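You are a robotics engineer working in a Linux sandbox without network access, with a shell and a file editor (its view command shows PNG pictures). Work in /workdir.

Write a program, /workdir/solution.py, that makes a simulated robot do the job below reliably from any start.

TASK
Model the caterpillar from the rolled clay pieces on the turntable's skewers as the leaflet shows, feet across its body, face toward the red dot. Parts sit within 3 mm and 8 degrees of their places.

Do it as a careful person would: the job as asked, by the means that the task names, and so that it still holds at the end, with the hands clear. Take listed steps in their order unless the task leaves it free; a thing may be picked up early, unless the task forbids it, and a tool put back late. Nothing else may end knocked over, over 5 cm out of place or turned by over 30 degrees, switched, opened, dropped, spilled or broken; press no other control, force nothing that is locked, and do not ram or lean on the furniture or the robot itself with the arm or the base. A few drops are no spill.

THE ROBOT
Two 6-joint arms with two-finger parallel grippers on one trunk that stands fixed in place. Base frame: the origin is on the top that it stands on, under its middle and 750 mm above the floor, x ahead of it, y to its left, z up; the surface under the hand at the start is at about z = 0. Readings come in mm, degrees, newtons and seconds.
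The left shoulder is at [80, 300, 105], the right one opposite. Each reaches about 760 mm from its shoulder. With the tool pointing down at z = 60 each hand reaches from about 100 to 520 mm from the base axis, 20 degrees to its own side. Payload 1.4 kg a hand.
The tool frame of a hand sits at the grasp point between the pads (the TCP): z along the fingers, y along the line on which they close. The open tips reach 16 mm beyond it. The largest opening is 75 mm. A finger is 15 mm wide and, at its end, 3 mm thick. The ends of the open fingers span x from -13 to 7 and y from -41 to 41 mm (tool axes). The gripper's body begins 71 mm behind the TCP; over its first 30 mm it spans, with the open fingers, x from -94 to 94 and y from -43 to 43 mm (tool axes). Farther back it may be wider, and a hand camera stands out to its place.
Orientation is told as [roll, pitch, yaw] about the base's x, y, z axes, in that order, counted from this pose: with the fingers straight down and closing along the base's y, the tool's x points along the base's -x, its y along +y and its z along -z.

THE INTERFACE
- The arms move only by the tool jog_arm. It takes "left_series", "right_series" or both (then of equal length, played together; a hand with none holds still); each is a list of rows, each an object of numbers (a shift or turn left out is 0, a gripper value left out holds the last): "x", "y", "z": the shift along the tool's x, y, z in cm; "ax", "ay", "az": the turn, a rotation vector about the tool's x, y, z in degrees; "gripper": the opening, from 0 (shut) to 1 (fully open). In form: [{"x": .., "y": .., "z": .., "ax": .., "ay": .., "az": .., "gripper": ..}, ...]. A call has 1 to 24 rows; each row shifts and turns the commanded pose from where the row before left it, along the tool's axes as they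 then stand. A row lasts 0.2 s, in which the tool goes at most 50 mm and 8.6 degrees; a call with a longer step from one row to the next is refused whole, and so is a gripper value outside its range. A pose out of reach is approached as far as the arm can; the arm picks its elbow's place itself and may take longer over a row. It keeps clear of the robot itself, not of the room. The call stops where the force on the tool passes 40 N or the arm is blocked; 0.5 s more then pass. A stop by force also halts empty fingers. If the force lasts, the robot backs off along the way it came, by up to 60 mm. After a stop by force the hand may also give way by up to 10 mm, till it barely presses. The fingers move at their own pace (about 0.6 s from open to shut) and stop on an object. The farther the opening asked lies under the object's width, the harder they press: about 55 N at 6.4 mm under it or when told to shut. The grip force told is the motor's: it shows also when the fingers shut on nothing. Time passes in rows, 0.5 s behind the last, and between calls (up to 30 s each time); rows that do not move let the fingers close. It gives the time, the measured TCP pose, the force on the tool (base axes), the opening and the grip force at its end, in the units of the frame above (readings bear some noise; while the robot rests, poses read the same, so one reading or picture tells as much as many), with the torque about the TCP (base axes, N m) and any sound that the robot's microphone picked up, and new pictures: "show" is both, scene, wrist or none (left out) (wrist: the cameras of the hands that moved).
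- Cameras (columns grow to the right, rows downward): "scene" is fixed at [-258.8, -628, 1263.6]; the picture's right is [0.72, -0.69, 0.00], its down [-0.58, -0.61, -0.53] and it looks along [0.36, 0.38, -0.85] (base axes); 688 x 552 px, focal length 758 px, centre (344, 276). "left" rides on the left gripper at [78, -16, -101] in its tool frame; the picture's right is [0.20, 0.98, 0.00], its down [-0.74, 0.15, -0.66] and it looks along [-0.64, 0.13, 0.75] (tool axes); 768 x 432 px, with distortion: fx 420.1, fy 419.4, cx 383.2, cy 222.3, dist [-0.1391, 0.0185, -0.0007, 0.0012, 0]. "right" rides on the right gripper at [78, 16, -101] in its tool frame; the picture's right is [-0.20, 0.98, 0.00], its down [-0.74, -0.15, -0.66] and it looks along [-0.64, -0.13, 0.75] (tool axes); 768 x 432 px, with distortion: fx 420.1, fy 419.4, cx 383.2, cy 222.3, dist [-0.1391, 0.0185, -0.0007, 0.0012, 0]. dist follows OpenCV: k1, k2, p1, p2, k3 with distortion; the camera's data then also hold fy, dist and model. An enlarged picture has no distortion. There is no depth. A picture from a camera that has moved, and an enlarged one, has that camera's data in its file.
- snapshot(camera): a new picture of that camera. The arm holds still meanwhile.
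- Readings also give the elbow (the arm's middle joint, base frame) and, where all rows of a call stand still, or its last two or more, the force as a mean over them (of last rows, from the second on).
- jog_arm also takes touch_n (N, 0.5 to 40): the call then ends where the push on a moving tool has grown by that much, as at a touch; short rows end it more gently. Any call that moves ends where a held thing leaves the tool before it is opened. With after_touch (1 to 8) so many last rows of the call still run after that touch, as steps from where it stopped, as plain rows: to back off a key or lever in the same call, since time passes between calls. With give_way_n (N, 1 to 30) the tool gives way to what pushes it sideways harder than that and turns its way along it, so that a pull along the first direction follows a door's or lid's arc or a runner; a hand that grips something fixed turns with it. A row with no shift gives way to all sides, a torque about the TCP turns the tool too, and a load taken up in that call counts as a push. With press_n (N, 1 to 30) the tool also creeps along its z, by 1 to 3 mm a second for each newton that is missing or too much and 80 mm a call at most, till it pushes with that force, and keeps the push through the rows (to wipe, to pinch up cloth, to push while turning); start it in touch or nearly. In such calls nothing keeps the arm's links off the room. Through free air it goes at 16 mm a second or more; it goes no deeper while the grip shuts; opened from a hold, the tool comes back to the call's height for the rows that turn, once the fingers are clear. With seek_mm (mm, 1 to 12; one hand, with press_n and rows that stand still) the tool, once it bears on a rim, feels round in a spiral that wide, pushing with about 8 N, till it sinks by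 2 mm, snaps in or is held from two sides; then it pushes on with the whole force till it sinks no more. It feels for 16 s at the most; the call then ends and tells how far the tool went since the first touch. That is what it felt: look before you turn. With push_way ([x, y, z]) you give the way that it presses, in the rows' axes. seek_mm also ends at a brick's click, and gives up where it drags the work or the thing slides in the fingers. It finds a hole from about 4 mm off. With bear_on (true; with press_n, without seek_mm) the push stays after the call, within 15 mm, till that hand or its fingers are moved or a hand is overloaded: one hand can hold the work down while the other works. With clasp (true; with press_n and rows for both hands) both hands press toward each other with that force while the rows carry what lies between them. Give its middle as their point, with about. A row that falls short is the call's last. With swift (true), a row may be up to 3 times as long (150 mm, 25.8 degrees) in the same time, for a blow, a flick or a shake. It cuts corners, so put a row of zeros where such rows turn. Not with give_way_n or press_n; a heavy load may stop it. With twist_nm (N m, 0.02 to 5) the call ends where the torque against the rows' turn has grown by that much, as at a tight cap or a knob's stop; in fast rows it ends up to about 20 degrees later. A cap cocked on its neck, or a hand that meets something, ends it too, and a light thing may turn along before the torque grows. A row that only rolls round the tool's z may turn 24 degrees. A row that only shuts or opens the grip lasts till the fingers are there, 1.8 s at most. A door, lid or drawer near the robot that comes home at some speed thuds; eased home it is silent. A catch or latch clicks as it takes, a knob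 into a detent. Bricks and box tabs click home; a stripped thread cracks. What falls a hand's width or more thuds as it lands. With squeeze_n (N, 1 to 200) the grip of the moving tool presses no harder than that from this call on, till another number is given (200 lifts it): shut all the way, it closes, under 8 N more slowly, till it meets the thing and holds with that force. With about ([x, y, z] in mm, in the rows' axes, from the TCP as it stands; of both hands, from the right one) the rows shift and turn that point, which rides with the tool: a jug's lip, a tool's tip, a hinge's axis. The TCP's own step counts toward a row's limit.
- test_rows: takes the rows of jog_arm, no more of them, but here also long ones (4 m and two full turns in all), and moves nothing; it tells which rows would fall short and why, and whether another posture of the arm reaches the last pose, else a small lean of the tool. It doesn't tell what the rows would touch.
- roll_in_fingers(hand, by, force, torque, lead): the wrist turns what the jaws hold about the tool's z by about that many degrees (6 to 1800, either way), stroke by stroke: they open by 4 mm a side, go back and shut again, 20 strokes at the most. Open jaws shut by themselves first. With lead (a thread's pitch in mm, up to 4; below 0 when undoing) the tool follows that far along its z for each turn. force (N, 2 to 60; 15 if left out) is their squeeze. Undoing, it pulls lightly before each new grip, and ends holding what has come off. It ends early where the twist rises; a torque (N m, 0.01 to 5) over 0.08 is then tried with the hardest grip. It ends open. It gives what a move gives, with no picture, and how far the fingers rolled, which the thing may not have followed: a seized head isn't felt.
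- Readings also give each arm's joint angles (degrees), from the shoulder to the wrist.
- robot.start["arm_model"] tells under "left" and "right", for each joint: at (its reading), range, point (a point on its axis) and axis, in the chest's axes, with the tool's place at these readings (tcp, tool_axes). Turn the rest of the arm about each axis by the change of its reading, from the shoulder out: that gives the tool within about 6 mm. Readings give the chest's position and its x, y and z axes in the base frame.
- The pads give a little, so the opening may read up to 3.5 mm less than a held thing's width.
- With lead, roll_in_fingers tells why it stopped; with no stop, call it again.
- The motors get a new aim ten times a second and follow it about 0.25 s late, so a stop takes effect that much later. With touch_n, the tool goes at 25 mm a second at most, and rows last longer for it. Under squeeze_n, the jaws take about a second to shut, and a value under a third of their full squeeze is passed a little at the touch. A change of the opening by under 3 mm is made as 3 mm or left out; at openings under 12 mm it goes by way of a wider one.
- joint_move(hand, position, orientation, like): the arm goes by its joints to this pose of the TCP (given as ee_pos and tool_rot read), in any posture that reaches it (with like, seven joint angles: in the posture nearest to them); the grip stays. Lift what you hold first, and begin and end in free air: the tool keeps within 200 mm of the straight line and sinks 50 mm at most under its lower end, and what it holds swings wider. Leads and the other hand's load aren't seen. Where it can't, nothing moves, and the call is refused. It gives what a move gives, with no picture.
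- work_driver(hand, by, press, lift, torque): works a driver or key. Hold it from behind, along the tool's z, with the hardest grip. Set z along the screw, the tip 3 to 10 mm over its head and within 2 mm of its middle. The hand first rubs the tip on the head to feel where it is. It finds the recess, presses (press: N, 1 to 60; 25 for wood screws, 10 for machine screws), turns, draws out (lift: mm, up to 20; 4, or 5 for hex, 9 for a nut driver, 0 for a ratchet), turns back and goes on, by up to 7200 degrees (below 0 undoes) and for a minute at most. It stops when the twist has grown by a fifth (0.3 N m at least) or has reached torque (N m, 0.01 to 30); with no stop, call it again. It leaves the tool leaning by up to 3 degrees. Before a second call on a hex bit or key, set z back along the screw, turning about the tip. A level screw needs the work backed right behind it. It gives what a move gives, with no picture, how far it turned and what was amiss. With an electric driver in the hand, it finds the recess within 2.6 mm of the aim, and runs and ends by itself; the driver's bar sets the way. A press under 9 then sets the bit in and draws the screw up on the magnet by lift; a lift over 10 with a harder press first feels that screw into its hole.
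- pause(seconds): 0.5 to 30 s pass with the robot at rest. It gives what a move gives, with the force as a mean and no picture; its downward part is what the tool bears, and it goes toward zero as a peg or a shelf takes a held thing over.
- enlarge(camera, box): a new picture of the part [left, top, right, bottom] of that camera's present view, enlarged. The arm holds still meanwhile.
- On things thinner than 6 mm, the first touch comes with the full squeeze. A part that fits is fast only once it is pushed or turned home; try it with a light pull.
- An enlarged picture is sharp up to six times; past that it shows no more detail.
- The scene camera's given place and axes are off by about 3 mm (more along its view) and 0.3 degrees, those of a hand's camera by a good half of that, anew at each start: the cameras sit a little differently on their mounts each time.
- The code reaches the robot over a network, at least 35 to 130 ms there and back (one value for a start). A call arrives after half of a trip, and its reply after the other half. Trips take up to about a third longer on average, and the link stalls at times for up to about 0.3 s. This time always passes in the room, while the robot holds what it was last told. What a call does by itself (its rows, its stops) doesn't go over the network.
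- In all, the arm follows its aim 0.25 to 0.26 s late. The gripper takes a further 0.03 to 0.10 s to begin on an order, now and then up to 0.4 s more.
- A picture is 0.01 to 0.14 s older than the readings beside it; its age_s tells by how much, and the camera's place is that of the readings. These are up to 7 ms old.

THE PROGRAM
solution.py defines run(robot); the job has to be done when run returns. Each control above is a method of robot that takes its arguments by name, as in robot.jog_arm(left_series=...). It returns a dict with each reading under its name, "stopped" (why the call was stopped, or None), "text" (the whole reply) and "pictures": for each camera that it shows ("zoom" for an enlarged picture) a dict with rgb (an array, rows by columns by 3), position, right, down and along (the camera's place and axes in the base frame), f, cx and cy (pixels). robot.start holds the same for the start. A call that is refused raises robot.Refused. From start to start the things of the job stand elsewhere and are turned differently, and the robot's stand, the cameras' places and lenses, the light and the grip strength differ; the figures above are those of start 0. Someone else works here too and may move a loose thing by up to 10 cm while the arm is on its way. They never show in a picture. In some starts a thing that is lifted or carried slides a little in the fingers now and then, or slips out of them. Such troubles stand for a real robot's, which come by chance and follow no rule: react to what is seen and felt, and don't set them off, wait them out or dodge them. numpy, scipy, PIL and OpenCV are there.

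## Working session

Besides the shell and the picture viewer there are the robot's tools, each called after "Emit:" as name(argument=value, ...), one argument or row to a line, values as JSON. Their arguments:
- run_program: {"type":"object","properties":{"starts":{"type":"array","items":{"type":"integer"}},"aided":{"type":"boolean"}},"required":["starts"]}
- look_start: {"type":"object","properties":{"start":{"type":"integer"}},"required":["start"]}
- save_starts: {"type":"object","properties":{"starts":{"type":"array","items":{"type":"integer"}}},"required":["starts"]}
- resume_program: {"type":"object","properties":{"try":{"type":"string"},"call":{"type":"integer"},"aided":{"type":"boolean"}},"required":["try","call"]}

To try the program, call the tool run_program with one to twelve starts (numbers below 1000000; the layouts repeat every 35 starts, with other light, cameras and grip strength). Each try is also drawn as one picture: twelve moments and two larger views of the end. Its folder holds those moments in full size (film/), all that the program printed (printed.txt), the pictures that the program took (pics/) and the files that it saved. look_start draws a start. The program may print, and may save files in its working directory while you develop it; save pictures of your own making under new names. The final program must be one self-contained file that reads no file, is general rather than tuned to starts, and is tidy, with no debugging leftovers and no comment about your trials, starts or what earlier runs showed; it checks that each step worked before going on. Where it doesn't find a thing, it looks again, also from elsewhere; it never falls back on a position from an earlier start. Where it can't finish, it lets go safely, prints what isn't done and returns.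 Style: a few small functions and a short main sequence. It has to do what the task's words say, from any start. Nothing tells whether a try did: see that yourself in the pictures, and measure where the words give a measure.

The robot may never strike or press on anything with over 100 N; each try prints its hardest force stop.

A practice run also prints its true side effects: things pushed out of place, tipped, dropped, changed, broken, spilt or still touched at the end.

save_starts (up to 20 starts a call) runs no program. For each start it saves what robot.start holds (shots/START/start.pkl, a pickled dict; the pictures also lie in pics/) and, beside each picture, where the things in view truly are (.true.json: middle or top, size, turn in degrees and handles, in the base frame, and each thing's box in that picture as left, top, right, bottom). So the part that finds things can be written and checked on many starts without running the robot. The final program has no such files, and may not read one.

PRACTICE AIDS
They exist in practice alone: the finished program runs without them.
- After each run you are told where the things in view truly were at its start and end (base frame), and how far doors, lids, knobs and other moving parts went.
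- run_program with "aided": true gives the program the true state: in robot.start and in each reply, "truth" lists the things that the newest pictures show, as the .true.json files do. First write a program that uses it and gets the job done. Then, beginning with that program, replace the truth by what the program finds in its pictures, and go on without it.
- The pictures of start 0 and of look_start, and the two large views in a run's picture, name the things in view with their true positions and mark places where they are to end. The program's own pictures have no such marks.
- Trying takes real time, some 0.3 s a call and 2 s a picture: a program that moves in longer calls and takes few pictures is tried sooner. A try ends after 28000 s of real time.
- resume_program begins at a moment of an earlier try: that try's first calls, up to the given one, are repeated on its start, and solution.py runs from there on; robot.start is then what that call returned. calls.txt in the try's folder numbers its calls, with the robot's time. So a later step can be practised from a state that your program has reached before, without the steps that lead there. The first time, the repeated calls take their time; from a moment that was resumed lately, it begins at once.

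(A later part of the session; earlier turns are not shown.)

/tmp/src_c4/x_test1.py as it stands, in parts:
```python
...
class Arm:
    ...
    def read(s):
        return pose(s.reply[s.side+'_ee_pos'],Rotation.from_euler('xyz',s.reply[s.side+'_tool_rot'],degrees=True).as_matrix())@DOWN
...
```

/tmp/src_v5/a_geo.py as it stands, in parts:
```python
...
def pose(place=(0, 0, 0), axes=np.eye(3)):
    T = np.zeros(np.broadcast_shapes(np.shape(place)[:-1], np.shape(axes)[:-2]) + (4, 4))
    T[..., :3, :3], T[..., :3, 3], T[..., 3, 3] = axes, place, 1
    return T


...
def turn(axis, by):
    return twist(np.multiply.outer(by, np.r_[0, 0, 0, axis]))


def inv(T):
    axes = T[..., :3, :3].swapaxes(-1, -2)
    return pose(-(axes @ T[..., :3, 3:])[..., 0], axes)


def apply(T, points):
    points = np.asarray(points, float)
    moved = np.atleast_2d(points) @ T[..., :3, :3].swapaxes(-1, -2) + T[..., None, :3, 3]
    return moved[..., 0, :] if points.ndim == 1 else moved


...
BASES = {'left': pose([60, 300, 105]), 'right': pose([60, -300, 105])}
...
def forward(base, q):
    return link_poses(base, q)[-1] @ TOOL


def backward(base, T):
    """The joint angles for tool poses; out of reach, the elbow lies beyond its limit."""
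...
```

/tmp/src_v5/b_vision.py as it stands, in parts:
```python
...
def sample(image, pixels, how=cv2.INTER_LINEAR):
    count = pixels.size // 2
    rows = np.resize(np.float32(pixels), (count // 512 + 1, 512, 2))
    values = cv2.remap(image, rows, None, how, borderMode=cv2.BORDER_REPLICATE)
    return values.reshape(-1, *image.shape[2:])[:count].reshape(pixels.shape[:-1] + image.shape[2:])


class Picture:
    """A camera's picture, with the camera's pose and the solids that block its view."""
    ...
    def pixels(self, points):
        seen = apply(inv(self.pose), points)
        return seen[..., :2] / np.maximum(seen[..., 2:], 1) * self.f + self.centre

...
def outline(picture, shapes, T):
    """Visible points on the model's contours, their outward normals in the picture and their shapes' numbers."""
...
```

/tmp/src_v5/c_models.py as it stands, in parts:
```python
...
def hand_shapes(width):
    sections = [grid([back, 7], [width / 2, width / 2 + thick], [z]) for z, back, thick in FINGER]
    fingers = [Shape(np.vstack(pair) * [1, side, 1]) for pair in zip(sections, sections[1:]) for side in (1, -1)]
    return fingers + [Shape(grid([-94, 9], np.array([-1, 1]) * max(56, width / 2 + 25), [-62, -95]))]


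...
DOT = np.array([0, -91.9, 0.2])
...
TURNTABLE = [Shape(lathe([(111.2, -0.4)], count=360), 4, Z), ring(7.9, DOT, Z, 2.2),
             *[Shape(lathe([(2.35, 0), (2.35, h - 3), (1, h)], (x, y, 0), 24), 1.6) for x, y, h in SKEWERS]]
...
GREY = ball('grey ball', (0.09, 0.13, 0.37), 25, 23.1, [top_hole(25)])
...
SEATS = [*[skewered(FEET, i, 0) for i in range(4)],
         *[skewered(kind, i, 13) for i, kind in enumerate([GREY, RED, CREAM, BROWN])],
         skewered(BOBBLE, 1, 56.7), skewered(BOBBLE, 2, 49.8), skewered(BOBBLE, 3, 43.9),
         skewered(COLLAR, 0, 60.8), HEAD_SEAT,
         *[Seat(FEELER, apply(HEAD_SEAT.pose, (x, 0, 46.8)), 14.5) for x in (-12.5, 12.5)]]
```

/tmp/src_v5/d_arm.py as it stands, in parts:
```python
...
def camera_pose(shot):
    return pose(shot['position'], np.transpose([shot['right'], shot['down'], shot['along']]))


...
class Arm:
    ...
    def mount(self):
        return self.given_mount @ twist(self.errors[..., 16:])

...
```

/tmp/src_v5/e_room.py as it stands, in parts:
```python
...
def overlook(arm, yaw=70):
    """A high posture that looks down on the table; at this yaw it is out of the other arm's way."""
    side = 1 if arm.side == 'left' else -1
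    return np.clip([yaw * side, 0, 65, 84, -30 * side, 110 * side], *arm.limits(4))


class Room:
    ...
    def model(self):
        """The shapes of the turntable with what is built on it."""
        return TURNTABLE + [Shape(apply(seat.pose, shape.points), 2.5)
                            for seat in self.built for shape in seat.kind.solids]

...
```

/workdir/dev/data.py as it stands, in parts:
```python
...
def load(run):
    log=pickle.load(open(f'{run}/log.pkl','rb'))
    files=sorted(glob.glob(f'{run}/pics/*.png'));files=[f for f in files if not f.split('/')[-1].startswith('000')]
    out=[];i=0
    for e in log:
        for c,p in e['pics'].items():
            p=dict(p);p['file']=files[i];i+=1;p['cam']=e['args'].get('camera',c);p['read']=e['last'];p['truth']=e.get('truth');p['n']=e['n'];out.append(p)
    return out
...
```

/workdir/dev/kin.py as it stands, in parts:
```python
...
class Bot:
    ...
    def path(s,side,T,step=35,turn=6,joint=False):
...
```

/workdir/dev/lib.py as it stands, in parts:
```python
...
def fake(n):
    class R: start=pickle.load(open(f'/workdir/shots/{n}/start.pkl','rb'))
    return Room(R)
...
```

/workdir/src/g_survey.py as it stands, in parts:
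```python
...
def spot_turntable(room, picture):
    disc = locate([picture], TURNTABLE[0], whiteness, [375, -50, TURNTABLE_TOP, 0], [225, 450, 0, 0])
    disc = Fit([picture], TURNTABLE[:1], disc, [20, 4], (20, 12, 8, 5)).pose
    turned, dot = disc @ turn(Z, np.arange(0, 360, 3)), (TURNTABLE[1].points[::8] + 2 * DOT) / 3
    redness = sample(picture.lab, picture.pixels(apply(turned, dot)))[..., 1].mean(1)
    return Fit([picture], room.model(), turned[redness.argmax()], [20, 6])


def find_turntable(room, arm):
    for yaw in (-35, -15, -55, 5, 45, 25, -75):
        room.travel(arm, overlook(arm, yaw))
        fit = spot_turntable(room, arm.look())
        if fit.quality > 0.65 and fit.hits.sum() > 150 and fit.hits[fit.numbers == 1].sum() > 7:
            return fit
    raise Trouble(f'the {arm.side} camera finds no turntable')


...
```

```bash
cd /workdir && cat > /tmp/tt4.py <<'E'
import os;os.environ['OMP_NUM_THREADS']=os.environ['OPENBLAS_NUM_THREADS']='1'
exec(open('/workdir/dev/lib.py').read());cv2.setNumThreads(1)
from multiprocessing import Pool
num=lambda p:int(p.split('/')[-1].split('_')[0])
def job(d):
    room=fake(14);out=[]
    P=[p for p in sorted(glob.glob(d+'/pics/*_zoom.json'),key=num)][:26]
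    for p in P:
        j=json.load(open(p))
        if j['f']>600: continue
        eye=camera_pose(j)
        j['rgb']=cv2.imread(p[:-4]+'png')[:,:,::-1].copy()
        # side by overlook geometry: keep only the high overlook views
        side=None
        for arm in room.arms:
            tool=eye@inv(arm.given_mount)
            q=backward(BASES[arm.side],tool)
            if abs(q[1])<12 and abs(q[2]-65)<10 and abs(q[3]-84)<10 and abs(abs(q[4])-30)<8 and abs(abs(q[5])-110)<12: side=arm;break
        if side is None: continue
        pic=Picture(j,eye,[(hand_shapes(75),tool)],0)
        f=spot_turntable(room,pic)
        dot=(TURNTABLE[1].points[::8]+2*DOT)/3
        red=sample(pic.lab,pic.pixels(apply(f.pose,dot)))[...,1].mean()
        ring_=np.median(sample(pic.lab,pic.pixels(apply(f.pose@turn(Z,np.arange(0,360,10)),DOT[None])))[...,1])
        out.append((os.path.basename(d),num(p),side.side[0],round(q[0]),f.quality,f.hits.sum(),f.hits[f.numbers==1].sum(),red,ring_,np.degrees(np.arctan2(f.pose[1,0],f.pose[0,0])),*f.pose[:2,3]))
    return out
D=sorted(glob.glob('/workdir/runs/06[1-5]_*'))
with Pool(2) as p: R=sum(p.map(job,D),[])
pickle.dump(R,open('/tmp/tt4.pkl','wb'))
ok=[r for r in R if r[4]>.65 and r[5]>150 and r[6]>7]
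print(len(D),len(R),len(ok))
for r in sorted(ok,key=lambda r:r[7])[:22]: print(*r[:4],f'q{r[4]:.2f}',*r[5:7],f'red {r[7]:.0f} disc {r[8]:.0f} yaw {r[9]:.0f} at {r[10]:.0f} {r[11]:.0f}')
print(np.percentile([r[7] for r in ok],[1,5,25,50,75,100]),np.percentile([r[8] for r in ok],[0,50,100]))
E
time timeout 400 python3 /tmp/tt4.py
```

```text
36 356 201
065_start279 45 r -5 q0.79 169 12 red 0 disc -0 yaw -1 at 347 -250
064_start248 45 r -5 q0.67 157 9 red 0 disc 0 yaw -3 at 381 -256
065_start305 66 l -35 q0.94 338 12 red 3 disc 0 yaw -88 at 365 -39
065_start305 11 l -35 q0.94 339 12 red 8 disc 0 yaw -88 at 366 -39
065_start305 73 l -36 q0.94 331 12 red 9 disc 0 yaw -87 at 367 -37
065_start305 68 l -35 q0.97 338 14 red 17 disc -0 yaw -88 at 366 -39
065_start302 37 r 35 q0.97 337 17 red 20 disc 0 yaw -92 at 377 57
061_start249 72 l -36 q0.97 345 15 red 22 disc 0 yaw -92 at 369 -41
061_start249 65 l -35 q0.98 360 16 red 24 disc -0 yaw -92 at 368 -42
061_start256 70 l -35 q1.00 358 23 red 26 disc -1 yaw -90 at 375 -71
061_start253 74 l -34 q0.99 363 22 red 26 disc -0 yaw -89 at 386 -68
065_start299 11 l -35 q0.98 326 23 red 26 disc -2 yaw -90 at 376 -22
065_start299 73 l -35 q1.00 346 23 red 26 disc -2 yaw -90 at 377 -20
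065_start307 68 l -35 q0.99 356 22 red 26 disc -0 yaw -91 at 372 -60
065_start299 68 l -35 q1.00 349 23 red 27 disc -2 yaw -90 at 377 -20
065_start312 11 l -35 q0.98 358 17 red 27 disc -0 yaw -89 at 377 -65
065_start299 66 l -35 q0.99 359 24 red 27 disc -2 yaw -90 at 376 -22
061_start252 74 l -36 q0.98 353 19 red 27 disc -1 yaw -88 at 371 -53
065_start307 73 l -35 q0.99 356 21 red 28 disc -0 yaw -91 at 374 -58
061_start256 11 l -34 q1.00 371 24 red 28 disc -0 yaw -90 at 375 -70
061_start256 68 l -34 q0.99 358 22 red 29 disc -1 yaw -90 at 375 -72
061_start249 67 l -35 q0.99 353 21 red 29 disc 1 yaw -92 at 367 -42
[ 3.19 26.11 34.03 40.06 50.55 61.12] [-4.76 -0.36  8.19]
real	0m30.270s
user	0m51.842s
sys	0m1.841s
```

```bash
cd /workdir && cat > /tmp/tt5.py <<'E'
import pickle,numpy as np
R=pickle.load(open('/tmp/tt4.pkl','rb'))
ok=[r for r in R if r[4]>.65 and r[5]>150 and r[6]>7]
p=lambda r:print(*r[:4],f'q{r[4]:.2f}',*r[5:7],f'red {r[7]:.0f} disc {r[8]:.0f} yaw {r[9]:.0f} at {r[10]:.0f} {r[11]:.0f}')
for r in sorted(ok,key=lambda r:r[4])[:14]: p(r)
print()
for r in R:
    if r[0] in('064_start259','064_start248','065_start279','065_start294','065_start304') or (r[4]>.6 and r not in ok): p(r)
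E
python3 /tmp/tt5.py; ls runs | grep 06[45]; python3 - <<'E'
import cv2,numpy as np
a=[cv2.imread(f'/workdir/runs/{p}_zoom.png') for p in ('065_start305/pics/011','065_start305/pics/066','064_start259/pics/046','064_start248/pics/045')]
cv2.imwrite('/workdir/viz/m.png',np.vstack([np.hstack(a[:2]),np.hstack(a[2:])]))
E
```

```text
064_start248 45 r -5 q0.67 157 9 red 0 disc 0 yaw -3 at 381 -256
062_start268 495 r 35 q0.78 295 23 red 35 disc -1 yaw -93 at 363 -53
062_start268 520 r 36 q0.78 281 23 red 32 disc -1 yaw -93 at 362 -53
065_start279 45 r -5 q0.79 169 12 red 0 disc -0 yaw -1 at 347 -250
063_start268 495 r 35 q0.79 298 23 red 34 disc -1 yaw -93 at 361 -52
062_start268 516 r 35 q0.79 295 23 red 35 disc -1 yaw -93 at 362 -53
063_start268 521 r 36 q0.80 287 23 red 34 disc -1 yaw -93 at 361 -53
063_start268 516 r 35 q0.80 304 23 red 34 disc -1 yaw -93 at 362 -53
063_start268 523 r 1 q0.83 290 27 red 45 disc -1 yaw -93 at 380 -45
062_start268 522 r 0 q0.83 292 28 red 45 disc -1 yaw -93 at 380 -45
063_start268 533 l -35 q0.83 302 24 red 34 disc -1 yaw -90 at 377 -57
062_start268 532 l -35 q0.83 303 22 red 36 disc -1 yaw -90 at 377 -56
063_start268 472 l -34 q0.84 299 24 red 36 disc -1 yaw -90 at 376 -57
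062_start268 472 l -34 q0.84 302 24 red 36 disc -1 yaw -90 at 376 -57

061_start249 69 l -70 q0.86 60 14 red 44 disc 2 yaw -92 at 370 -48
061_start249 76 l 36 q1.00 82 0 red 3 disc 3 yaw -96 at 357 -38
061_start251 71 l -70 q0.87 55 16 red 47 disc -0 yaw -91 at 364 -71
061_start251 78 l 35 q1.00 82 0 red 0 disc -0 yaw -90 at 373 -52
061_start252 71 l -70 q0.86 55 15 red 46 disc 1 yaw -89 at 364 -48
061_start252 78 l 36 q1.00 70 0 red 3 disc 3 yaw -15 at 388 -63
061_start253 71 l -70 q0.81 55 10 red 42 disc 0 yaw -89 at 378 -84
061_start253 78 l 35 q1.00 69 0 red 3 disc 0 yaw -119 at 369 -29
061_start256 72 l -70 q0.87 55 16 red 48 disc 0 yaw -90 at 363 -76
061_start256 79 l 35 q1.00 76 0 red 2 disc -0 yaw -120 at 382 -49
061_start258 70 l -70 q0.92 60 19 red 47 disc 0 yaw -91 at 365 -64
061_start258 77 l 35 q1.00 75 0 red 1 disc -0 yaw -12 at 367 -50
061_start260 69 l -69 q1.00 43 0 red 30 disc -1 yaw -87 at 386 -183
061_start260 74 l 1 q1.00 93 0 red -2 disc -3 yaw 36 at 381 -146
061_start266 70 l -70 q0.92 59 18 red 46 disc 1 yaw -92 at 365 -93
061_start266 77 l 36 q0.66 72 2 red 1 disc 0 yaw 117 at 366 -35
061_start268 73 l -70 q0.91 59 18 red 48 disc -0 yaw -90 at 370 -59
061_start268 80 l 35 q1.00 72 0 red -0 disc -2 yaw -123 at 371 -51
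061_start273 71 l -69 q0.97 64 22 red 45 disc 1 yaw -92 at 369 -77
061_start273 78 l 36 q0.79 64 0 red 2 disc 1 yaw 100 at 367 -40
062_start268 530 l -69 q0.86 56 19 red 47 disc -0 yaw -90 at 371 -60
063_start268 531 l -70 q0.88 57 20 red 44 disc -0 yaw -90 at 371 -60
064_start244 40 r 15 q0.72 94 0 red -1 disc -2 yaw -24 at 346 -268
064_start244 45 r -5 q0.68 154 4 red 0 disc -1 yaw -162 at 346 -248
064_start245 71 l -70 q0.86 57 14 red 48 disc 0 yaw -85 at 351 -130
064_start245 76 l 0 q1.00 89 0 red 1 disc -1 yaw 42 at 396 -167
064_start246 40 r 35 q1.00 188 5 red 8 disc 1 yaw -90 at 353 -149
064_start246 42 r 16 q0.99 245 0 red 2 disc 1 yaw -91 at 356 -145
064_start246 79 l -71 q0.86 73 11 red 46 disc -1 yaw -90 at 372 -139
064_start246 84 l 0 q0.82 115 0 red 53 disc 0 yaw -27 at 366 -139
064_start247 75 l -70 q0.96 125 18 red 34 disc -1 yaw -91 at 326 -100
064_start248 11 l -35 q0.98 304 13 red 57 disc -0 yaw -90 at 382 -260
064_start248 37 r 35 q1.00 48 0 red 1 disc 0 yaw 21 at 376 -249
064_start248 40 r 15 q0.50 109 0 red 0 disc 0 yaw -24 at 380 -252
064_start248 42 r 55 q0.13 61 5 red 1 disc -2 yaw 118 at 211 251
064_start248 45 r -5 q0.67 157 9 red 0 disc 0 yaw -3 at 381 -256
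064_start248 72 l -35 q0.98 322 22 red 57 disc 0 yaw -90 at 382 -261
064_start248 74 l -35 q0.98 314 17 red 57 disc -0 yaw -90 at 380 -261
064_start248 76 l -70 q0.30 99 0 red 2 disc 0 yaw 175 at 384 -281
064_start248 78 l -35 q0.97 316 14 red 59 disc -1 yaw -90 at 382 -260
064_start248 81 l 0 q0.13 62 6 red 28 disc -2 yaw -91 at 600 109
064_start254 70 l -70 q0.77 53 0 red 2 disc 0 yaw 76 at 328 -102
064_start254 77 l 35 q0.73 82 7 red 55 disc 0 yaw 158 at 347 -18
064_start255 70 l -70 q0.90 57 18 red 50 disc 1 yaw -90 at 360 -92
064_start257 78 l 36 q0.67 221 0 red -1 disc -1 yaw -15 at 362 45
064_start257 86 r 70 q0.92 79 17 red 48 disc 0 yaw -91 at 353 21
064_start259 11 l -35 q0.97 372 18 red 53 disc 2 yaw -88 at 380 -246
064_start259 39 r 35 q0.14 38 5 red 5 disc 3 yaw -173 at 432 24
064_start259 41 r 16 q1.00 173 3 red 38 disc -2 yaw -89 at 379 -259
064_start259 43 r 55 q0.16 70 0 red -1 disc -4 yaw 77 at 213 242
064_start259 46 r -4 q0.59 129 0 red 0 disc -1 yaw 166 at 376 -260
064_start259 48 r 75 q0.21 54 0 red -0 disc -3 yaw 121 at 205 248
064_start259 51 r -24 q0.79 221 7 red 17 disc -0 yaw -94 at 372 -260
064_start259 60 l -35 q0.97 362 19 red 56 disc 2 yaw -88 at 381 -245
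064_start259 86 r 35 q0.12 31 6 red 5 disc 3 yaw -174 at 433 25
064_start259 88 r 15 q1.00 174 4 red 40 disc -2 yaw -89 at 380 -259
064_start263 73 l -70 q0.90 60 16 red 48 disc -0 yaw -88 at 345 -135
064_start269 37 r 35 q0.65 44 0 red 2 disc 1 yaw -178 at 394 -243
064_start276 70 l -71 q0.63 73 0 red 1 disc -1 yaw 81 at 284 -17
064_start276 77 l 35 q0.76 110 6 red 52 disc -0 yaw 162 at 309 -11
064_start276 84 r 69 q1.00 118 13 red 42 disc 1 yaw 161 at 280 -21
065_start279 11 l -35 q0.97 325 18 red 51 disc -2 yaw -90 at 374 -254
065_start279 37 r 35 q0.14 70 6 red 1 disc -3 yaw -41 at 489 151
065_start279 40 r 15 q0.82 126 0 red 0 disc -0 yaw -97 at 347 -268
065_start279 42 r 55 q0.13 50 4 red 4 disc -3 yaw -5 at 200 179
065_start279 45 r -5 q0.79 169 12 red 0 disc -0 yaw -1 at 347 -250
065_start279 76 l -35 q0.97 335 18 red 50 disc -2 yaw -90 at 374 -254
065_start283 38 r 35 q1.00 49 0 red 1 disc -1 yaw 6 at 377 -250
065_start283 41 r 15 q1.00 171 0 red 7 disc -1 yaw -90 at 378 -253
065_start283 46 r -4 q0.73 166 0 red 0 disc -0 yaw -112 at 380 -255
065_start283 79 l -70 q0.83 257 7 red 2 disc 2 yaw -90 at 376 -268
065_start294 11 l -35 q0.97 379 15 red 55 disc 1 yaw -88 at 381 -245
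065_start294 39 r 35 q0.06 30 12 red 8 disc -2 yaw -80 at 583 137
065_start294 41 r 16 q1.00 174 4 red 34 disc -1 yaw -89 at 381 -259
065_start294 43 r 55 q0.13 62 0 red -0 disc -3 yaw 76 at 216 241
065_start294 46 r -4 q0.65 138 9 red 0 disc -0 yaw -2 at 377 -262
065_start294 48 r -45 q0.96 440 21 red 51 disc -2 yaw -90 at 368 -260
065_start294 75 l -35 q0.96 328 16 red 53 disc 1 yaw -88 at 381 -245
065_start294 78 l -35 q0.97 331 17 red 59 disc -0 yaw -88 at 381 -245
065_start294 80 l -69 q0.56 120 13 red 3 disc 1 yaw 11 at 382 -243
065_start294 82 l -36 q0.97 342 17 red 56 disc 1 yaw -88 at 384 -244
065_start296 71 l -70 q0.78 50 9 red 41 disc -1 yaw -90 at 380 -123
065_start297 79 l 36 q0.69 193 0 red 1 disc 0 yaw -33 at 365 49
065_start297 87 r 69 q0.87 54 13 red 45 disc 2 yaw -89 at 364 43
065_start299 70 l -70 q0.88 66 13 red 44 disc -1 yaw -90 at 366 -27
065_start299 77 l 35 q0.66 115 5 red -0 disc -0 yaw -152 at 377 0
065_start302 84 r 71 q0.88 58 15 red 44 disc 0 yaw -91 at 359 60
065_start304 11 l -34 q0.95 322 16 red 54 disc -0 yaw -88 at 373 -253
065_start304 37 r 35 q0.79 46 0 red 0 disc -0 yaw 156 at 397 -241
065_start304 40 r 15 q0.99 196 18 red 50 disc -2 yaw -89 at 397 -254
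065_start304 66 l -35 q0.96 334 17 red 56 disc -0 yaw -88 at 372 -254
065_start304 69 l -35 q0.94 324 16 red 54 disc -0 yaw -88 at 374 -252
065_start304 71 l -69 q0.87 225 0 red 11 disc 1 yaw -87 at 368 -248
065_start304 74 l -35 q0.95 353 15 red 56 disc -1 yaw -88 at 375 -251
065_start304 76 l 1 q0.09 30 2 red -1 disc -2 yaw -14 at 464 250
065_start304 78 l 35 q0.08 31 0 red 2 disc -2 yaw -131 at 454 267
065_start304 81 l 70 q0.12 63 16 red 2 disc -2 yaw -37 at 361 294
065_start305 70 l -70 q0.80 53 11 red 35 disc 0 yaw -88 at 360 -26
065_start305 77 l 35 q1.00 90 0 red 0 disc 0 yaw -69 at 390 -53
065_start307 70 l -70 q0.88 56 16 red 44 disc 1 yaw -91 at 371 -61
065_start307 77 l 35 q1.00 65 0 red 3 disc -0 yaw -126 at 369 -56
065_start309 86 r 70 q0.94 61 20 red 48 disc 2 yaw -91 at 363 42
065_start312 71 l -70 q0.85 53 15 red 44 disc 0 yaw -89 at 363 -65
065_start312 78 l 35 q1.00 83 0 red 0 disc -0 yaw -66 at 388 -48
064_start244
064_start245
064_start246
064_start247
064_start248
064_start254
064_start255
064_start257
064_start259
064_start263
064_start269
064_start276
065_start279
065_start283
065_start294
065_start296
065_start297
065_start299
065_start302
065_start304
065_start305
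065_start307
065_start309
065_start312
```

View /workdir/viz/m.png

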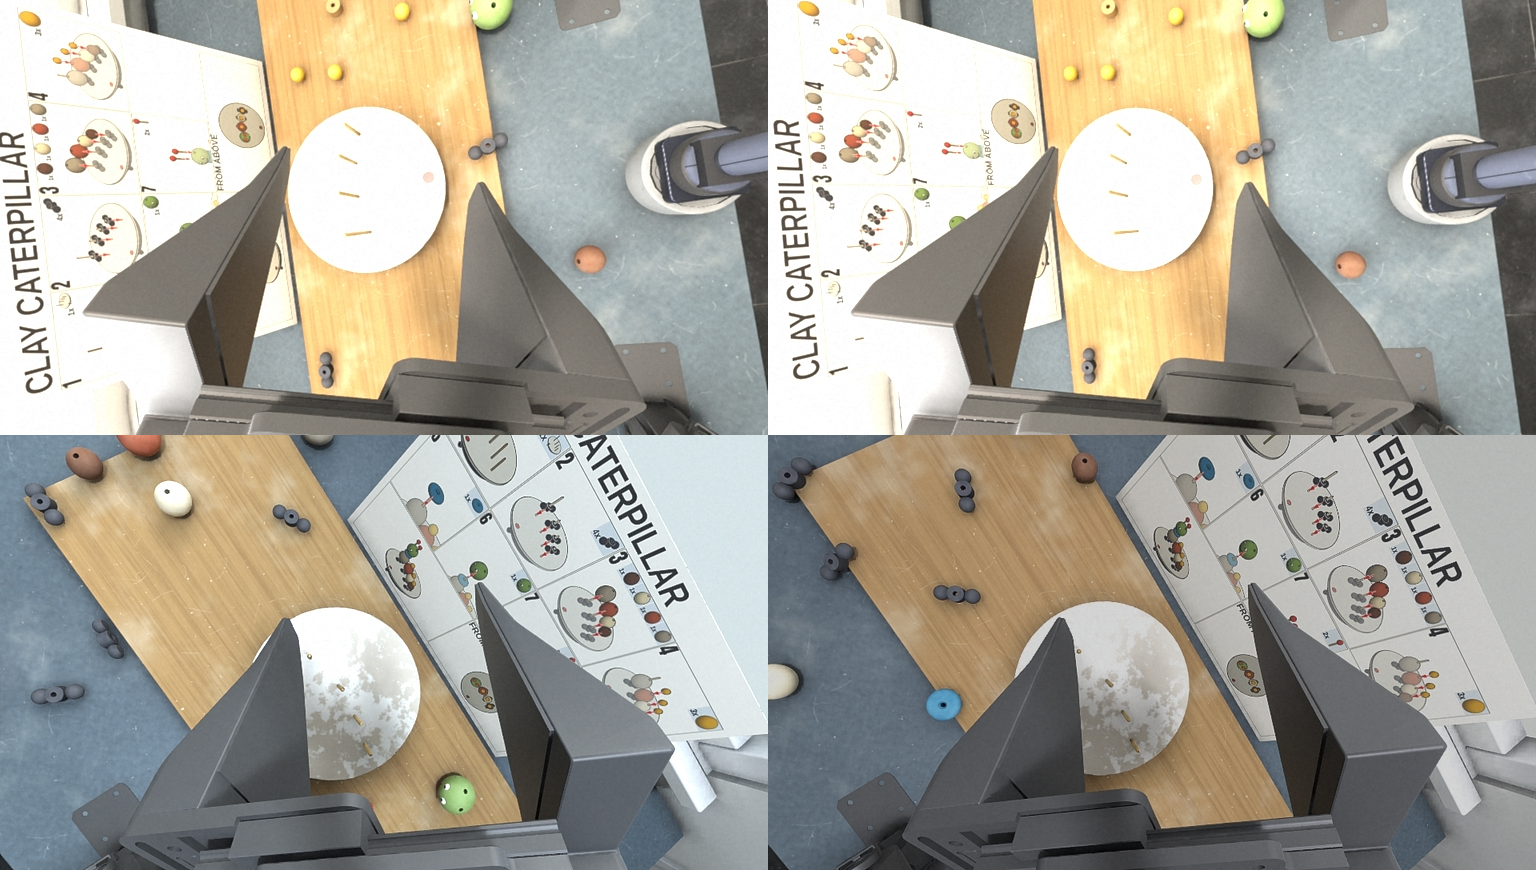

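```bash
cd /workdir && cat > /tmp/tt6.py <<'E'
exec(open('/workdir/dev/lib.py').read())
room=fake(14)
j=json.load(open('/workdir/runs/065_start279/pics/045_zoom.json'));j['rgb']=cv2.imread('/workdir/runs/065_start279/pics/045_zoom.png')[:,:,::-1].copy()
base=Picture(j,np.eye(4))
Y_=(-35,-15,-55,5,45,25,-75,65)
for arm in room.arms:
  print(arm.side,Y_)
  for x,y,yaw in [(376,y,-90) for y in range(-340,161,40)]+[(280,-21,161),(300,-300,-90),(440,-300,-90),(300,-150,-90),(440,-150,-90),(440,100,-90),(376,-256,0),(376,-256,90),(376,-256,180)]:
    T=pose([x,y,46])@turn(Z,yaw);row=[]
    for w in Y_:
        tool=forward(arm.base(),overlook(arm,w));p=copy(base);p.pose=tool@arm.mount();p.blockers=[(hand_shapes(75),tool)]
        n=outline(p,TURNTABLE,T)[2];row.append(f'{len(n):4d}/{(n==1).sum():<3d}')
    print(f'{x} {y:5d} {yaw:4d}',*row)
E
python3 /tmp/tt6.py; python3 - <<'E'
import pickle,numpy as np
R=pickle.load(open('/tmp/tt4.pkl','rb'))
ok=[r for r in R if r[4]>.65 and r[5]>150 and r[6]>7]
p=lambda r:print(*r[:4],f'q{r[4]:.2f}',*r[5:7],f'red {r[7]:.0f} disc {r[8]:.0f} yaw {r[9]:.0f} at {r[10]:.0f} {r[11]:.0f}')
for r in sorted(ok,key=lambda r:r[5])[:12]: p(r)
E
```

```text
left (-35, -15, -55, 5, 45, 25, -75, 65)
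376  -340  -90  118/0      0/0    641/25     0/0      0/0      0/0    521/25     0/0  
376  -300  -90  225/0      0/0    562/25     0/0      0/0      0/0    346/16     0/0  
376  -260  -90  341/27    53/0    514/24     0/0      0/0      0/0    203/0      0/0  
376  -220  -90  412/26   107/0    407/19    18/0      0/0      0/0     71/0      0/0  
376  -180  -90  488/25   200/11   319/23    87/0      0/0     10/0     19/0      0/0  
376  -140  -90  442/25   301/29   252/23   185/21     0/0     47/0     33/9      0/0  
376  -100  -90  399/24   357/28   199/23   297/36     0/0    153/0     49/24     0/0  
376   -60  -90  366/24   428/27   205/23   375/33     0/0    319/0     24/0      0/0  
376   -20  -90  339/23   383/26   197/23   454/32    31/0    446/0     14/0      0/0  
376    20  -90  342/23   336/25   196/23   495/30    98/0    573/37     0/0      0/0  
376    60  -90  352/23   290/14   160/24   432/29   209/0    656/35     0/0      0/0  
376   100  -90  288/24   255/0     88/0    339/28   360/0    624/33     0/0     20/0  
376   140  -90  236/24   237/0     35/0    292/27   501/36   534/31     0/0     94/0  
280   -21  161  262/23   376/4    321/15   658/28     0/0    185/33    62/0      0/0  
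300  -300  -90  161/0      0/0    547/25     0/0      0/0      0/0    362/24     0/0  
440  -300  -90  293/0      0/0    629/25     0/0      0/0      0/0    301/0      0/0  
300  -150  -90  442/26   319/32   330/23   230/0      0/0     25/0     78/23     0/0  
440  -150  -90  452/24   275/28   248/0     79/0      0/0     32/0      0/0      0/0  
440   100  -90  250/23   350/23    35/0    378/26   376/18   548/31     0/0      0/0  
376  -256    0  401/0     53/0    520/26     0/0      0/0      0/0    106/26     0/0  
376  -256   90  313/26    46/0    455/25     0/0      0/0      0/0    206/0      0/0  
376  -256  180  431/24    70/19   465/0      0/0      0/0      0/0     55/0      0/0  
right (-35, -15, -55, 5, 45, 25, -75, 65)
376  -340  -90    0/0     66/0      0/0    184/0    292/17   212/0      0/0    554/29 
376  -300  -90    0/0    125/0      0/0    196/0    370/28   227/0      0/0    521/31 
376  -260  -90   39/0    167/0      0/0    224/0    480/30   271/18     0/0    437/34 
376  -220  -90   80/0    192/0      0/0    210/0    575/31   324/28     0/0    367/36 
376  -180  -90  162/11   222/0      0/0    253/13   523/34   401/29     0/0    226/0  
376  -140  -90  238/24   241/0     33/0    288/27   448/36   501/31     0/0    104/0  
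376  -100  -90  292/24   255/0     62/0    330/27   335/0    581/32     0/0     22/0  
376   -60  -90  351/23   283/12   150/24   406/29   236/0    599/34     0/0      0/0  
376   -20  -90  340/23   322/25   175/23   458/30    94/0    529/37     0/0      0/0  
376    20  -90  333/23   364/26   186/23   402/31    29/0    406/0      0/0      0/0  
376    60  -90  351/23   390/27   201/23   337/33     0/0    331/0     21/0      0/0  
376   100  -90  381/24   328/28   209/23   277/35     0/0    202/0     46/24     0/0  
376   140  -90  414/24   275/29   263/23   185/19     0/0     52/0     30/10     0/0  
280   -21  161  242/23   350/27   248/23   602/33    58/0    400/0     65/0      0/0  
300  -300  -90    0/0     60/0      0/0     75/0    353/30   195/0      0/0    513/32 
440  -300  -90    0/0    154/0      0/0    346/24   426/27   268/0      0/0    556/32 
300  -150  -90  149/0    143/0     49/0    283/29   414/37   545/33     0/0    146/0  
440  -150  -90  196/24   361/23     0/0    305/15   499/34   473/29     0/0    130/0  
440   100  -90  376/23   321/26   134/23   199/33     0/0     70/0      0/0      0/0  
376  -256    0   42/0    217/0      0/0    223/24   515/26   306/24     0/0    642/30 
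376  -256   90   37/0    176/23     0/0    247/23   535/29   282/25     0/0    495/37 
376  -256  180   49/12   229/23     0/0    206/6    524/34   304/28     0/0    588/0  
064_start248 45 r -5 q0.67 157 9 red 0 disc 0 yaw -3 at 381 -256
065_start279 45 r -5 q0.79 169 12 red 0 disc -0 yaw -1 at 347 -250
061_start260 39 r 35 q1.00 193 25 red 53 disc -1 yaw -91 at 368 -161
064_start269 40 r 15 q1.00 194 17 red 52 disc 1 yaw -89 at 394 -255
065_start304 40 r 15 q0.99 196 18 red 50 disc -2 yaw -89 at 397 -254
064_start245 40 r 35 q1.00 217 17 red 51 disc 0 yaw -89 at 357 -148
065_start296 40 r 35 q0.96 238 16 red 39 disc -0 yaw -91 at 363 -113
064_start276 65 l -35 q0.97 247 23 red 42 disc -1 yaw 162 at 292 -20
064_start276 68 l -35 q0.99 253 23 red 43 disc -1 yaw 162 at 293 -20
064_start276 11 l -34 q0.98 255 23 red 44 disc -0 yaw 162 at 293 -20
064_start276 73 l -35 q1.00 257 23 red 41 disc -1 yaw 162 at 294 -19
064_start263 40 r 35 q1.00 260 24 red 50 disc -2 yaw -89 at 358 -104
```

```bash
cd /workdir && sed -i 's/fit.hits.sum() > 150 and fit.hits\[fit.numbers == 1\]/fit.hits.sum() > 250 and fit.hits[fit.numbers == 1]/' src/g_survey.py && python3 - <<'E'
p='/workdir/src/g_survey.py';s=open(p).read()
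s=s.replace('''def find_turntable(room, arm):
''','''def find_turntable(room, arm):
    """The turntable in the first view that shows not only its rim but also its dot and what stands on it."""
''');open(p,'w').write(s)
E
./mk.sh final; diff solution.py final_v5.py; grep -n "def model" -A6 src/e_room.py
python3 - <<'E'
import glob,json,cv2,numpy as np
num=lambda p:int(p.split('/')[-1].split('_')[0])
ims=[]
for s in (283,294,304,296,297,299,302,305,307,309,312):
    P=sorted(glob.glob(f'/workdir/runs/065_start{s}/pics/*_zoom.png'),key=num)
    W=[p for p in P if json.load(open(p[:-3]+'json'))['f']<600]
    im=cv2.resize(cv2.imread(W[-1]),(620,349),interpolation=cv2.INTER_AREA);cv2.putText(im,f'{s} {num(W[-1])}/{num(P[-1])}',(3,18),0,.7,(255,0,0),2);ims.append(im)
ims.append(ims[0]*0)
cv2.imwrite('/workdir/viz/m.png',np.vstack([np.hstack(ims[i:i+3]) for i in range(0,12,3)]))
E
ls runs/065_start296 runs/065_start296/film
```

```text
1743 solution.py
957d956
<     """The turntable in the first view that shows not only its rim but also its dot and what stands on it."""
961c960
<         if fit.quality > 0.65 and fit.hits.sum() > 250 and fit.hits[fit.numbers == 1].sum() > 7:
---
>         if fit.quality > 0.65 and fit.hits.sum() > 150 and fit.hits[fit.numbers == 1].sum() > 7:
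55:    def model(self):
56-        """The shapes of the turntable with what is built on it."""
57-        return TURNTABLE + [Shape(apply(seat.pose, shape.points), 2.5)
58-                            for seat in self.built for shape in seat.kind.solids]
59-
60-    def built_parts(self, but=()):
61-        parts = [Part(seat.kind, self.turntable @ T) for seat, T in self.built.items()]
runs/065_start296:
calls.txt
film
film.png
pics
printed.txt
solution.py

runs/065_start296/film:
00_0s.png
01_41s.png
02_92s.png
03_148s.png
04_213s.png
05_298s.png
06_464s.png
07_639s.png
08_796s.png
09_932s.png
10_1148s.png
11_1274s.png
```

View /workdir/viz/m.png

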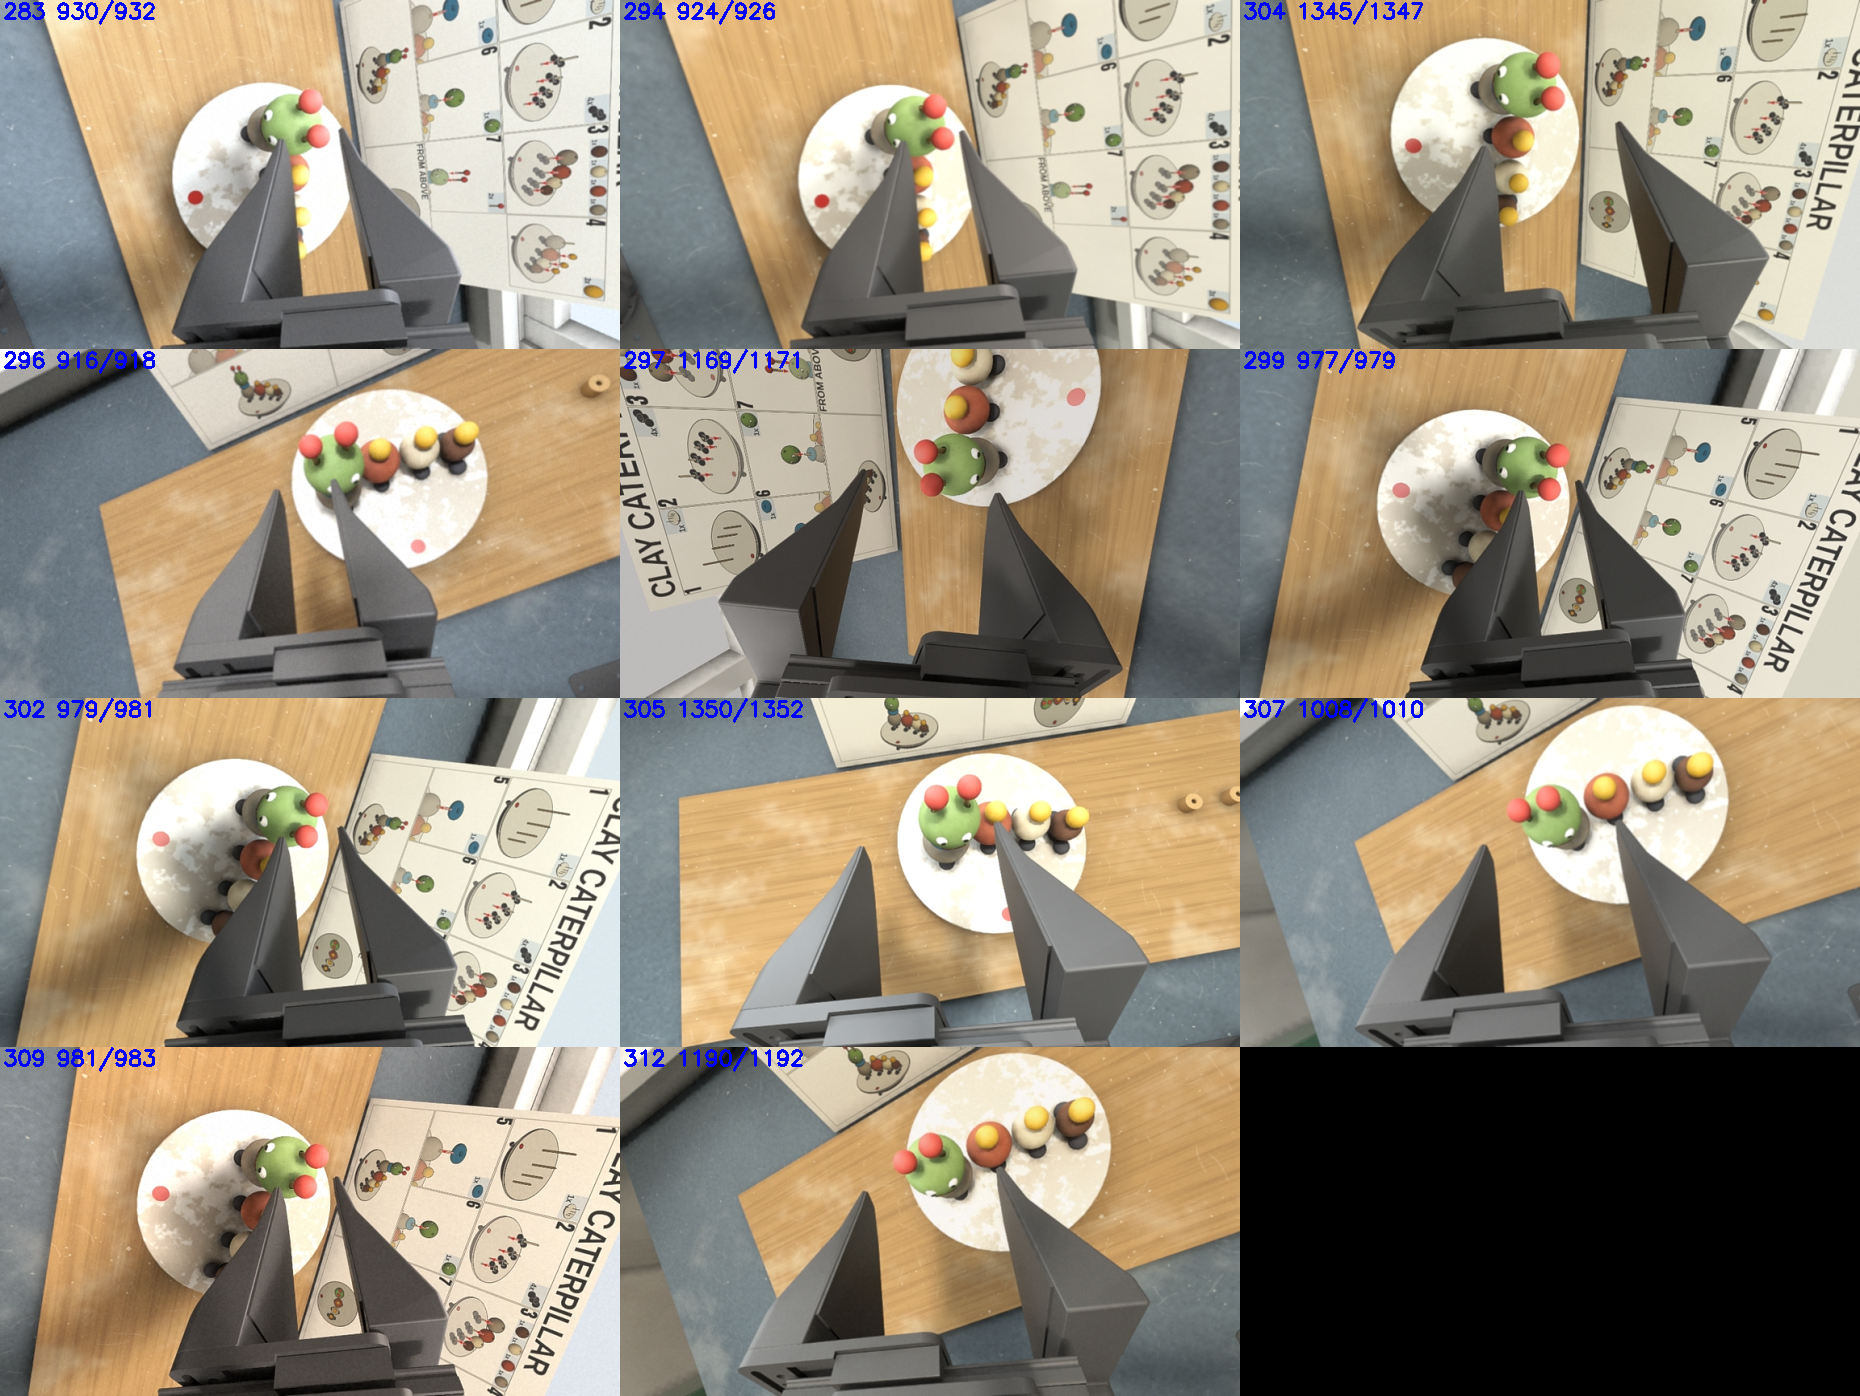

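```bash
cd /workdir && cat > /tmp/tt7.py <<'E'
exec(open('/workdir/dev/lib.py').read())
room=fake(14)
j=json.load(open('/workdir/runs/065_start279/pics/045_zoom.json'));j['rgb']=cv2.imread('/workdir/runs/065_start279/pics/045_zoom.png')[:,:,::-1].copy()
base=Picture(j,np.eye(4))
Y_=(-35,-15,-55,5,45,25,-75)
for built in (0,4,8):
  room.built={s:s.pose for s in SEATS[:built]};model=room.model()
  for width,load in ((75,None),(0,None),(30,None),(55,GREY)):
    res=[]
    for arm in room.arms:
      for x,y,yaw in [(376,y,-90) for y in range(-280,81,40)]+[(280,-21,161)]:
        T=pose([x,y,46])@turn(Z,yaw);best=0
        for w in Y_:
            tool=forward(arm.base(),overlook(arm,w));p=copy(base);p.pose=tool@arm.mount();p.blockers=[(hand_shapes(width),tool)]+([(load.solids,tool)] if load else [])
            n=outline(p,model,T)[2]
            if (n==1).sum()>14: best=max(best,len(n))
        res.append(best)
    print(built,width,res)
E
python3 /tmp/tt7.py; python3 - <<'E'
import glob,json,cv2,numpy as np
num=lambda p:int(p.split('/')[-1].split('_')[0])
P=sorted(glob.glob(f'/workdir/runs/065_start309/pics/*_zoom.png'),key=num)
W=[p for p in P if json.load(open(p[:-3]+'json'))['f']<600][-6:]
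ims=[cv2.resize(cv2.imread(p),(620,349),interpolation=cv2.INTER_AREA) for p in W]
cv2.imwrite('/workdir/viz/m.png',np.vstack([np.hstack(ims[i:i+3]) for i in range(0,6,3)]))
E
```

```text
0 75 [528, 464, 448, 463, 420, 394, 417, 496, 603, 673, 658, 418, 532, 554, 488, 539, 628, 554, 487, 391, 368, 602]
0 0 [580, 546, 517, 493, 441, 394, 411, 496, 603, 673, 658, 455, 532, 554, 488, 539, 628, 554, 487, 384, 359, 602]
0 30 [580, 546, 482, 465, 390, 394, 411, 496, 603, 673, 658, 455, 532, 554, 488, 539, 628, 554, 487, 386, 357, 602]
0 55 [580, 488, 424, 421, 332, 368, 411, 496, 603, 673, 658, 455, 532, 554, 488, 539, 628, 554, 487, 373, 333, 602]
4 75 [734, 619, 653, 669, 616, 609, 642, 724, 874, 932, 917, 668, 784, 816, 723, 793, 889, 814, 694, 615, 586, 864]
4 0 [786, 746, 706, 675, 620, 609, 634, 724, 874, 932, 917, 705, 784, 816, 723, 793, 889, 814, 694, 608, 586, 864]
4 30 [786, 746, 671, 671, 574, 609, 636, 724, 874, 932, 917, 705, 784, 816, 723, 793, 889, 814, 694, 609, 586, 864]
4 55 [786, 688, 629, 607, 477, 583, 593, 724, 874, 932, 917, 705, 784, 816, 723, 793, 889, 814, 694, 587, 562, 864]
8 75 [613, 544, 550, 597, 577, 548, 605, 628, 691, 802, 837, 647, 742, 722, 663, 740, 803, 672, 596, 598, 535, 780]
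8 0 [665, 647, 636, 622, 585, 548, 597, 628, 691, 802, 837, 684, 742, 722, 684, 740, 803, 672, 596, 591, 523, 780]
8 30 [665, 647, 601, 599, 567, 548, 599, 628, 691, 802, 837, 684, 742, 722, 684, 740, 803, 672, 596, 586, 523, 780]
8 55 [665, 589, 526, 527, 450, 522, 533, 628, 691, 802, 837, 684, 742, 722, 684, 740, 803, 672, 596, 541, 499, 780]
```

View /workdir/viz/m.png

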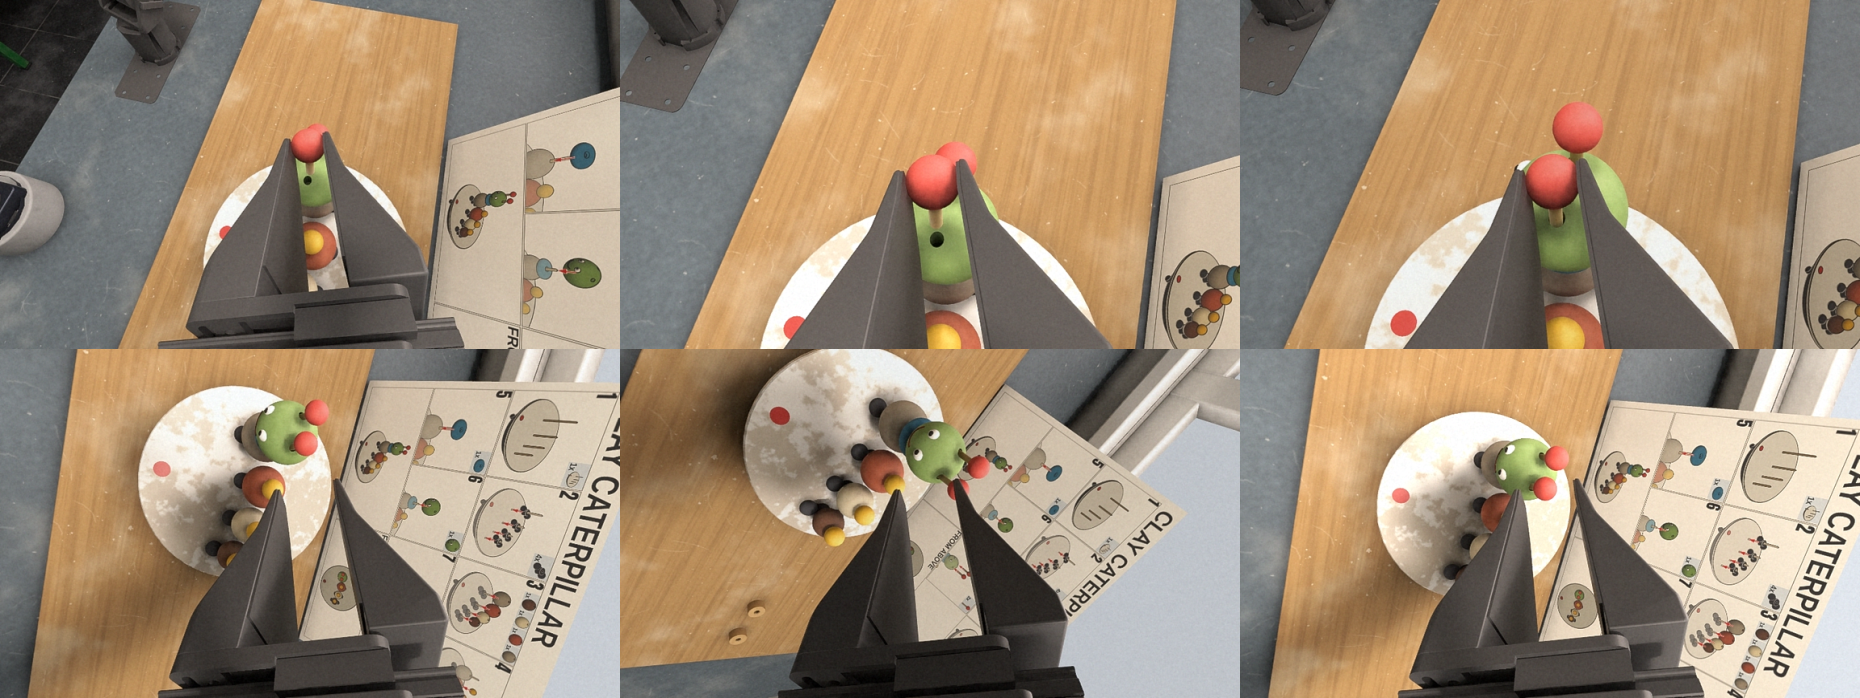

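```bash
cd /workdir && cp solution.py final_v6.py && cp -r src /tmp/src_v6 && md5sum solution.py && python3 -m py_compile solution.py && awk 'length>120' solution.py | wc -l
```

```text
6f72c8630cafc9855e99495162a31c6b  solution.py
0
```

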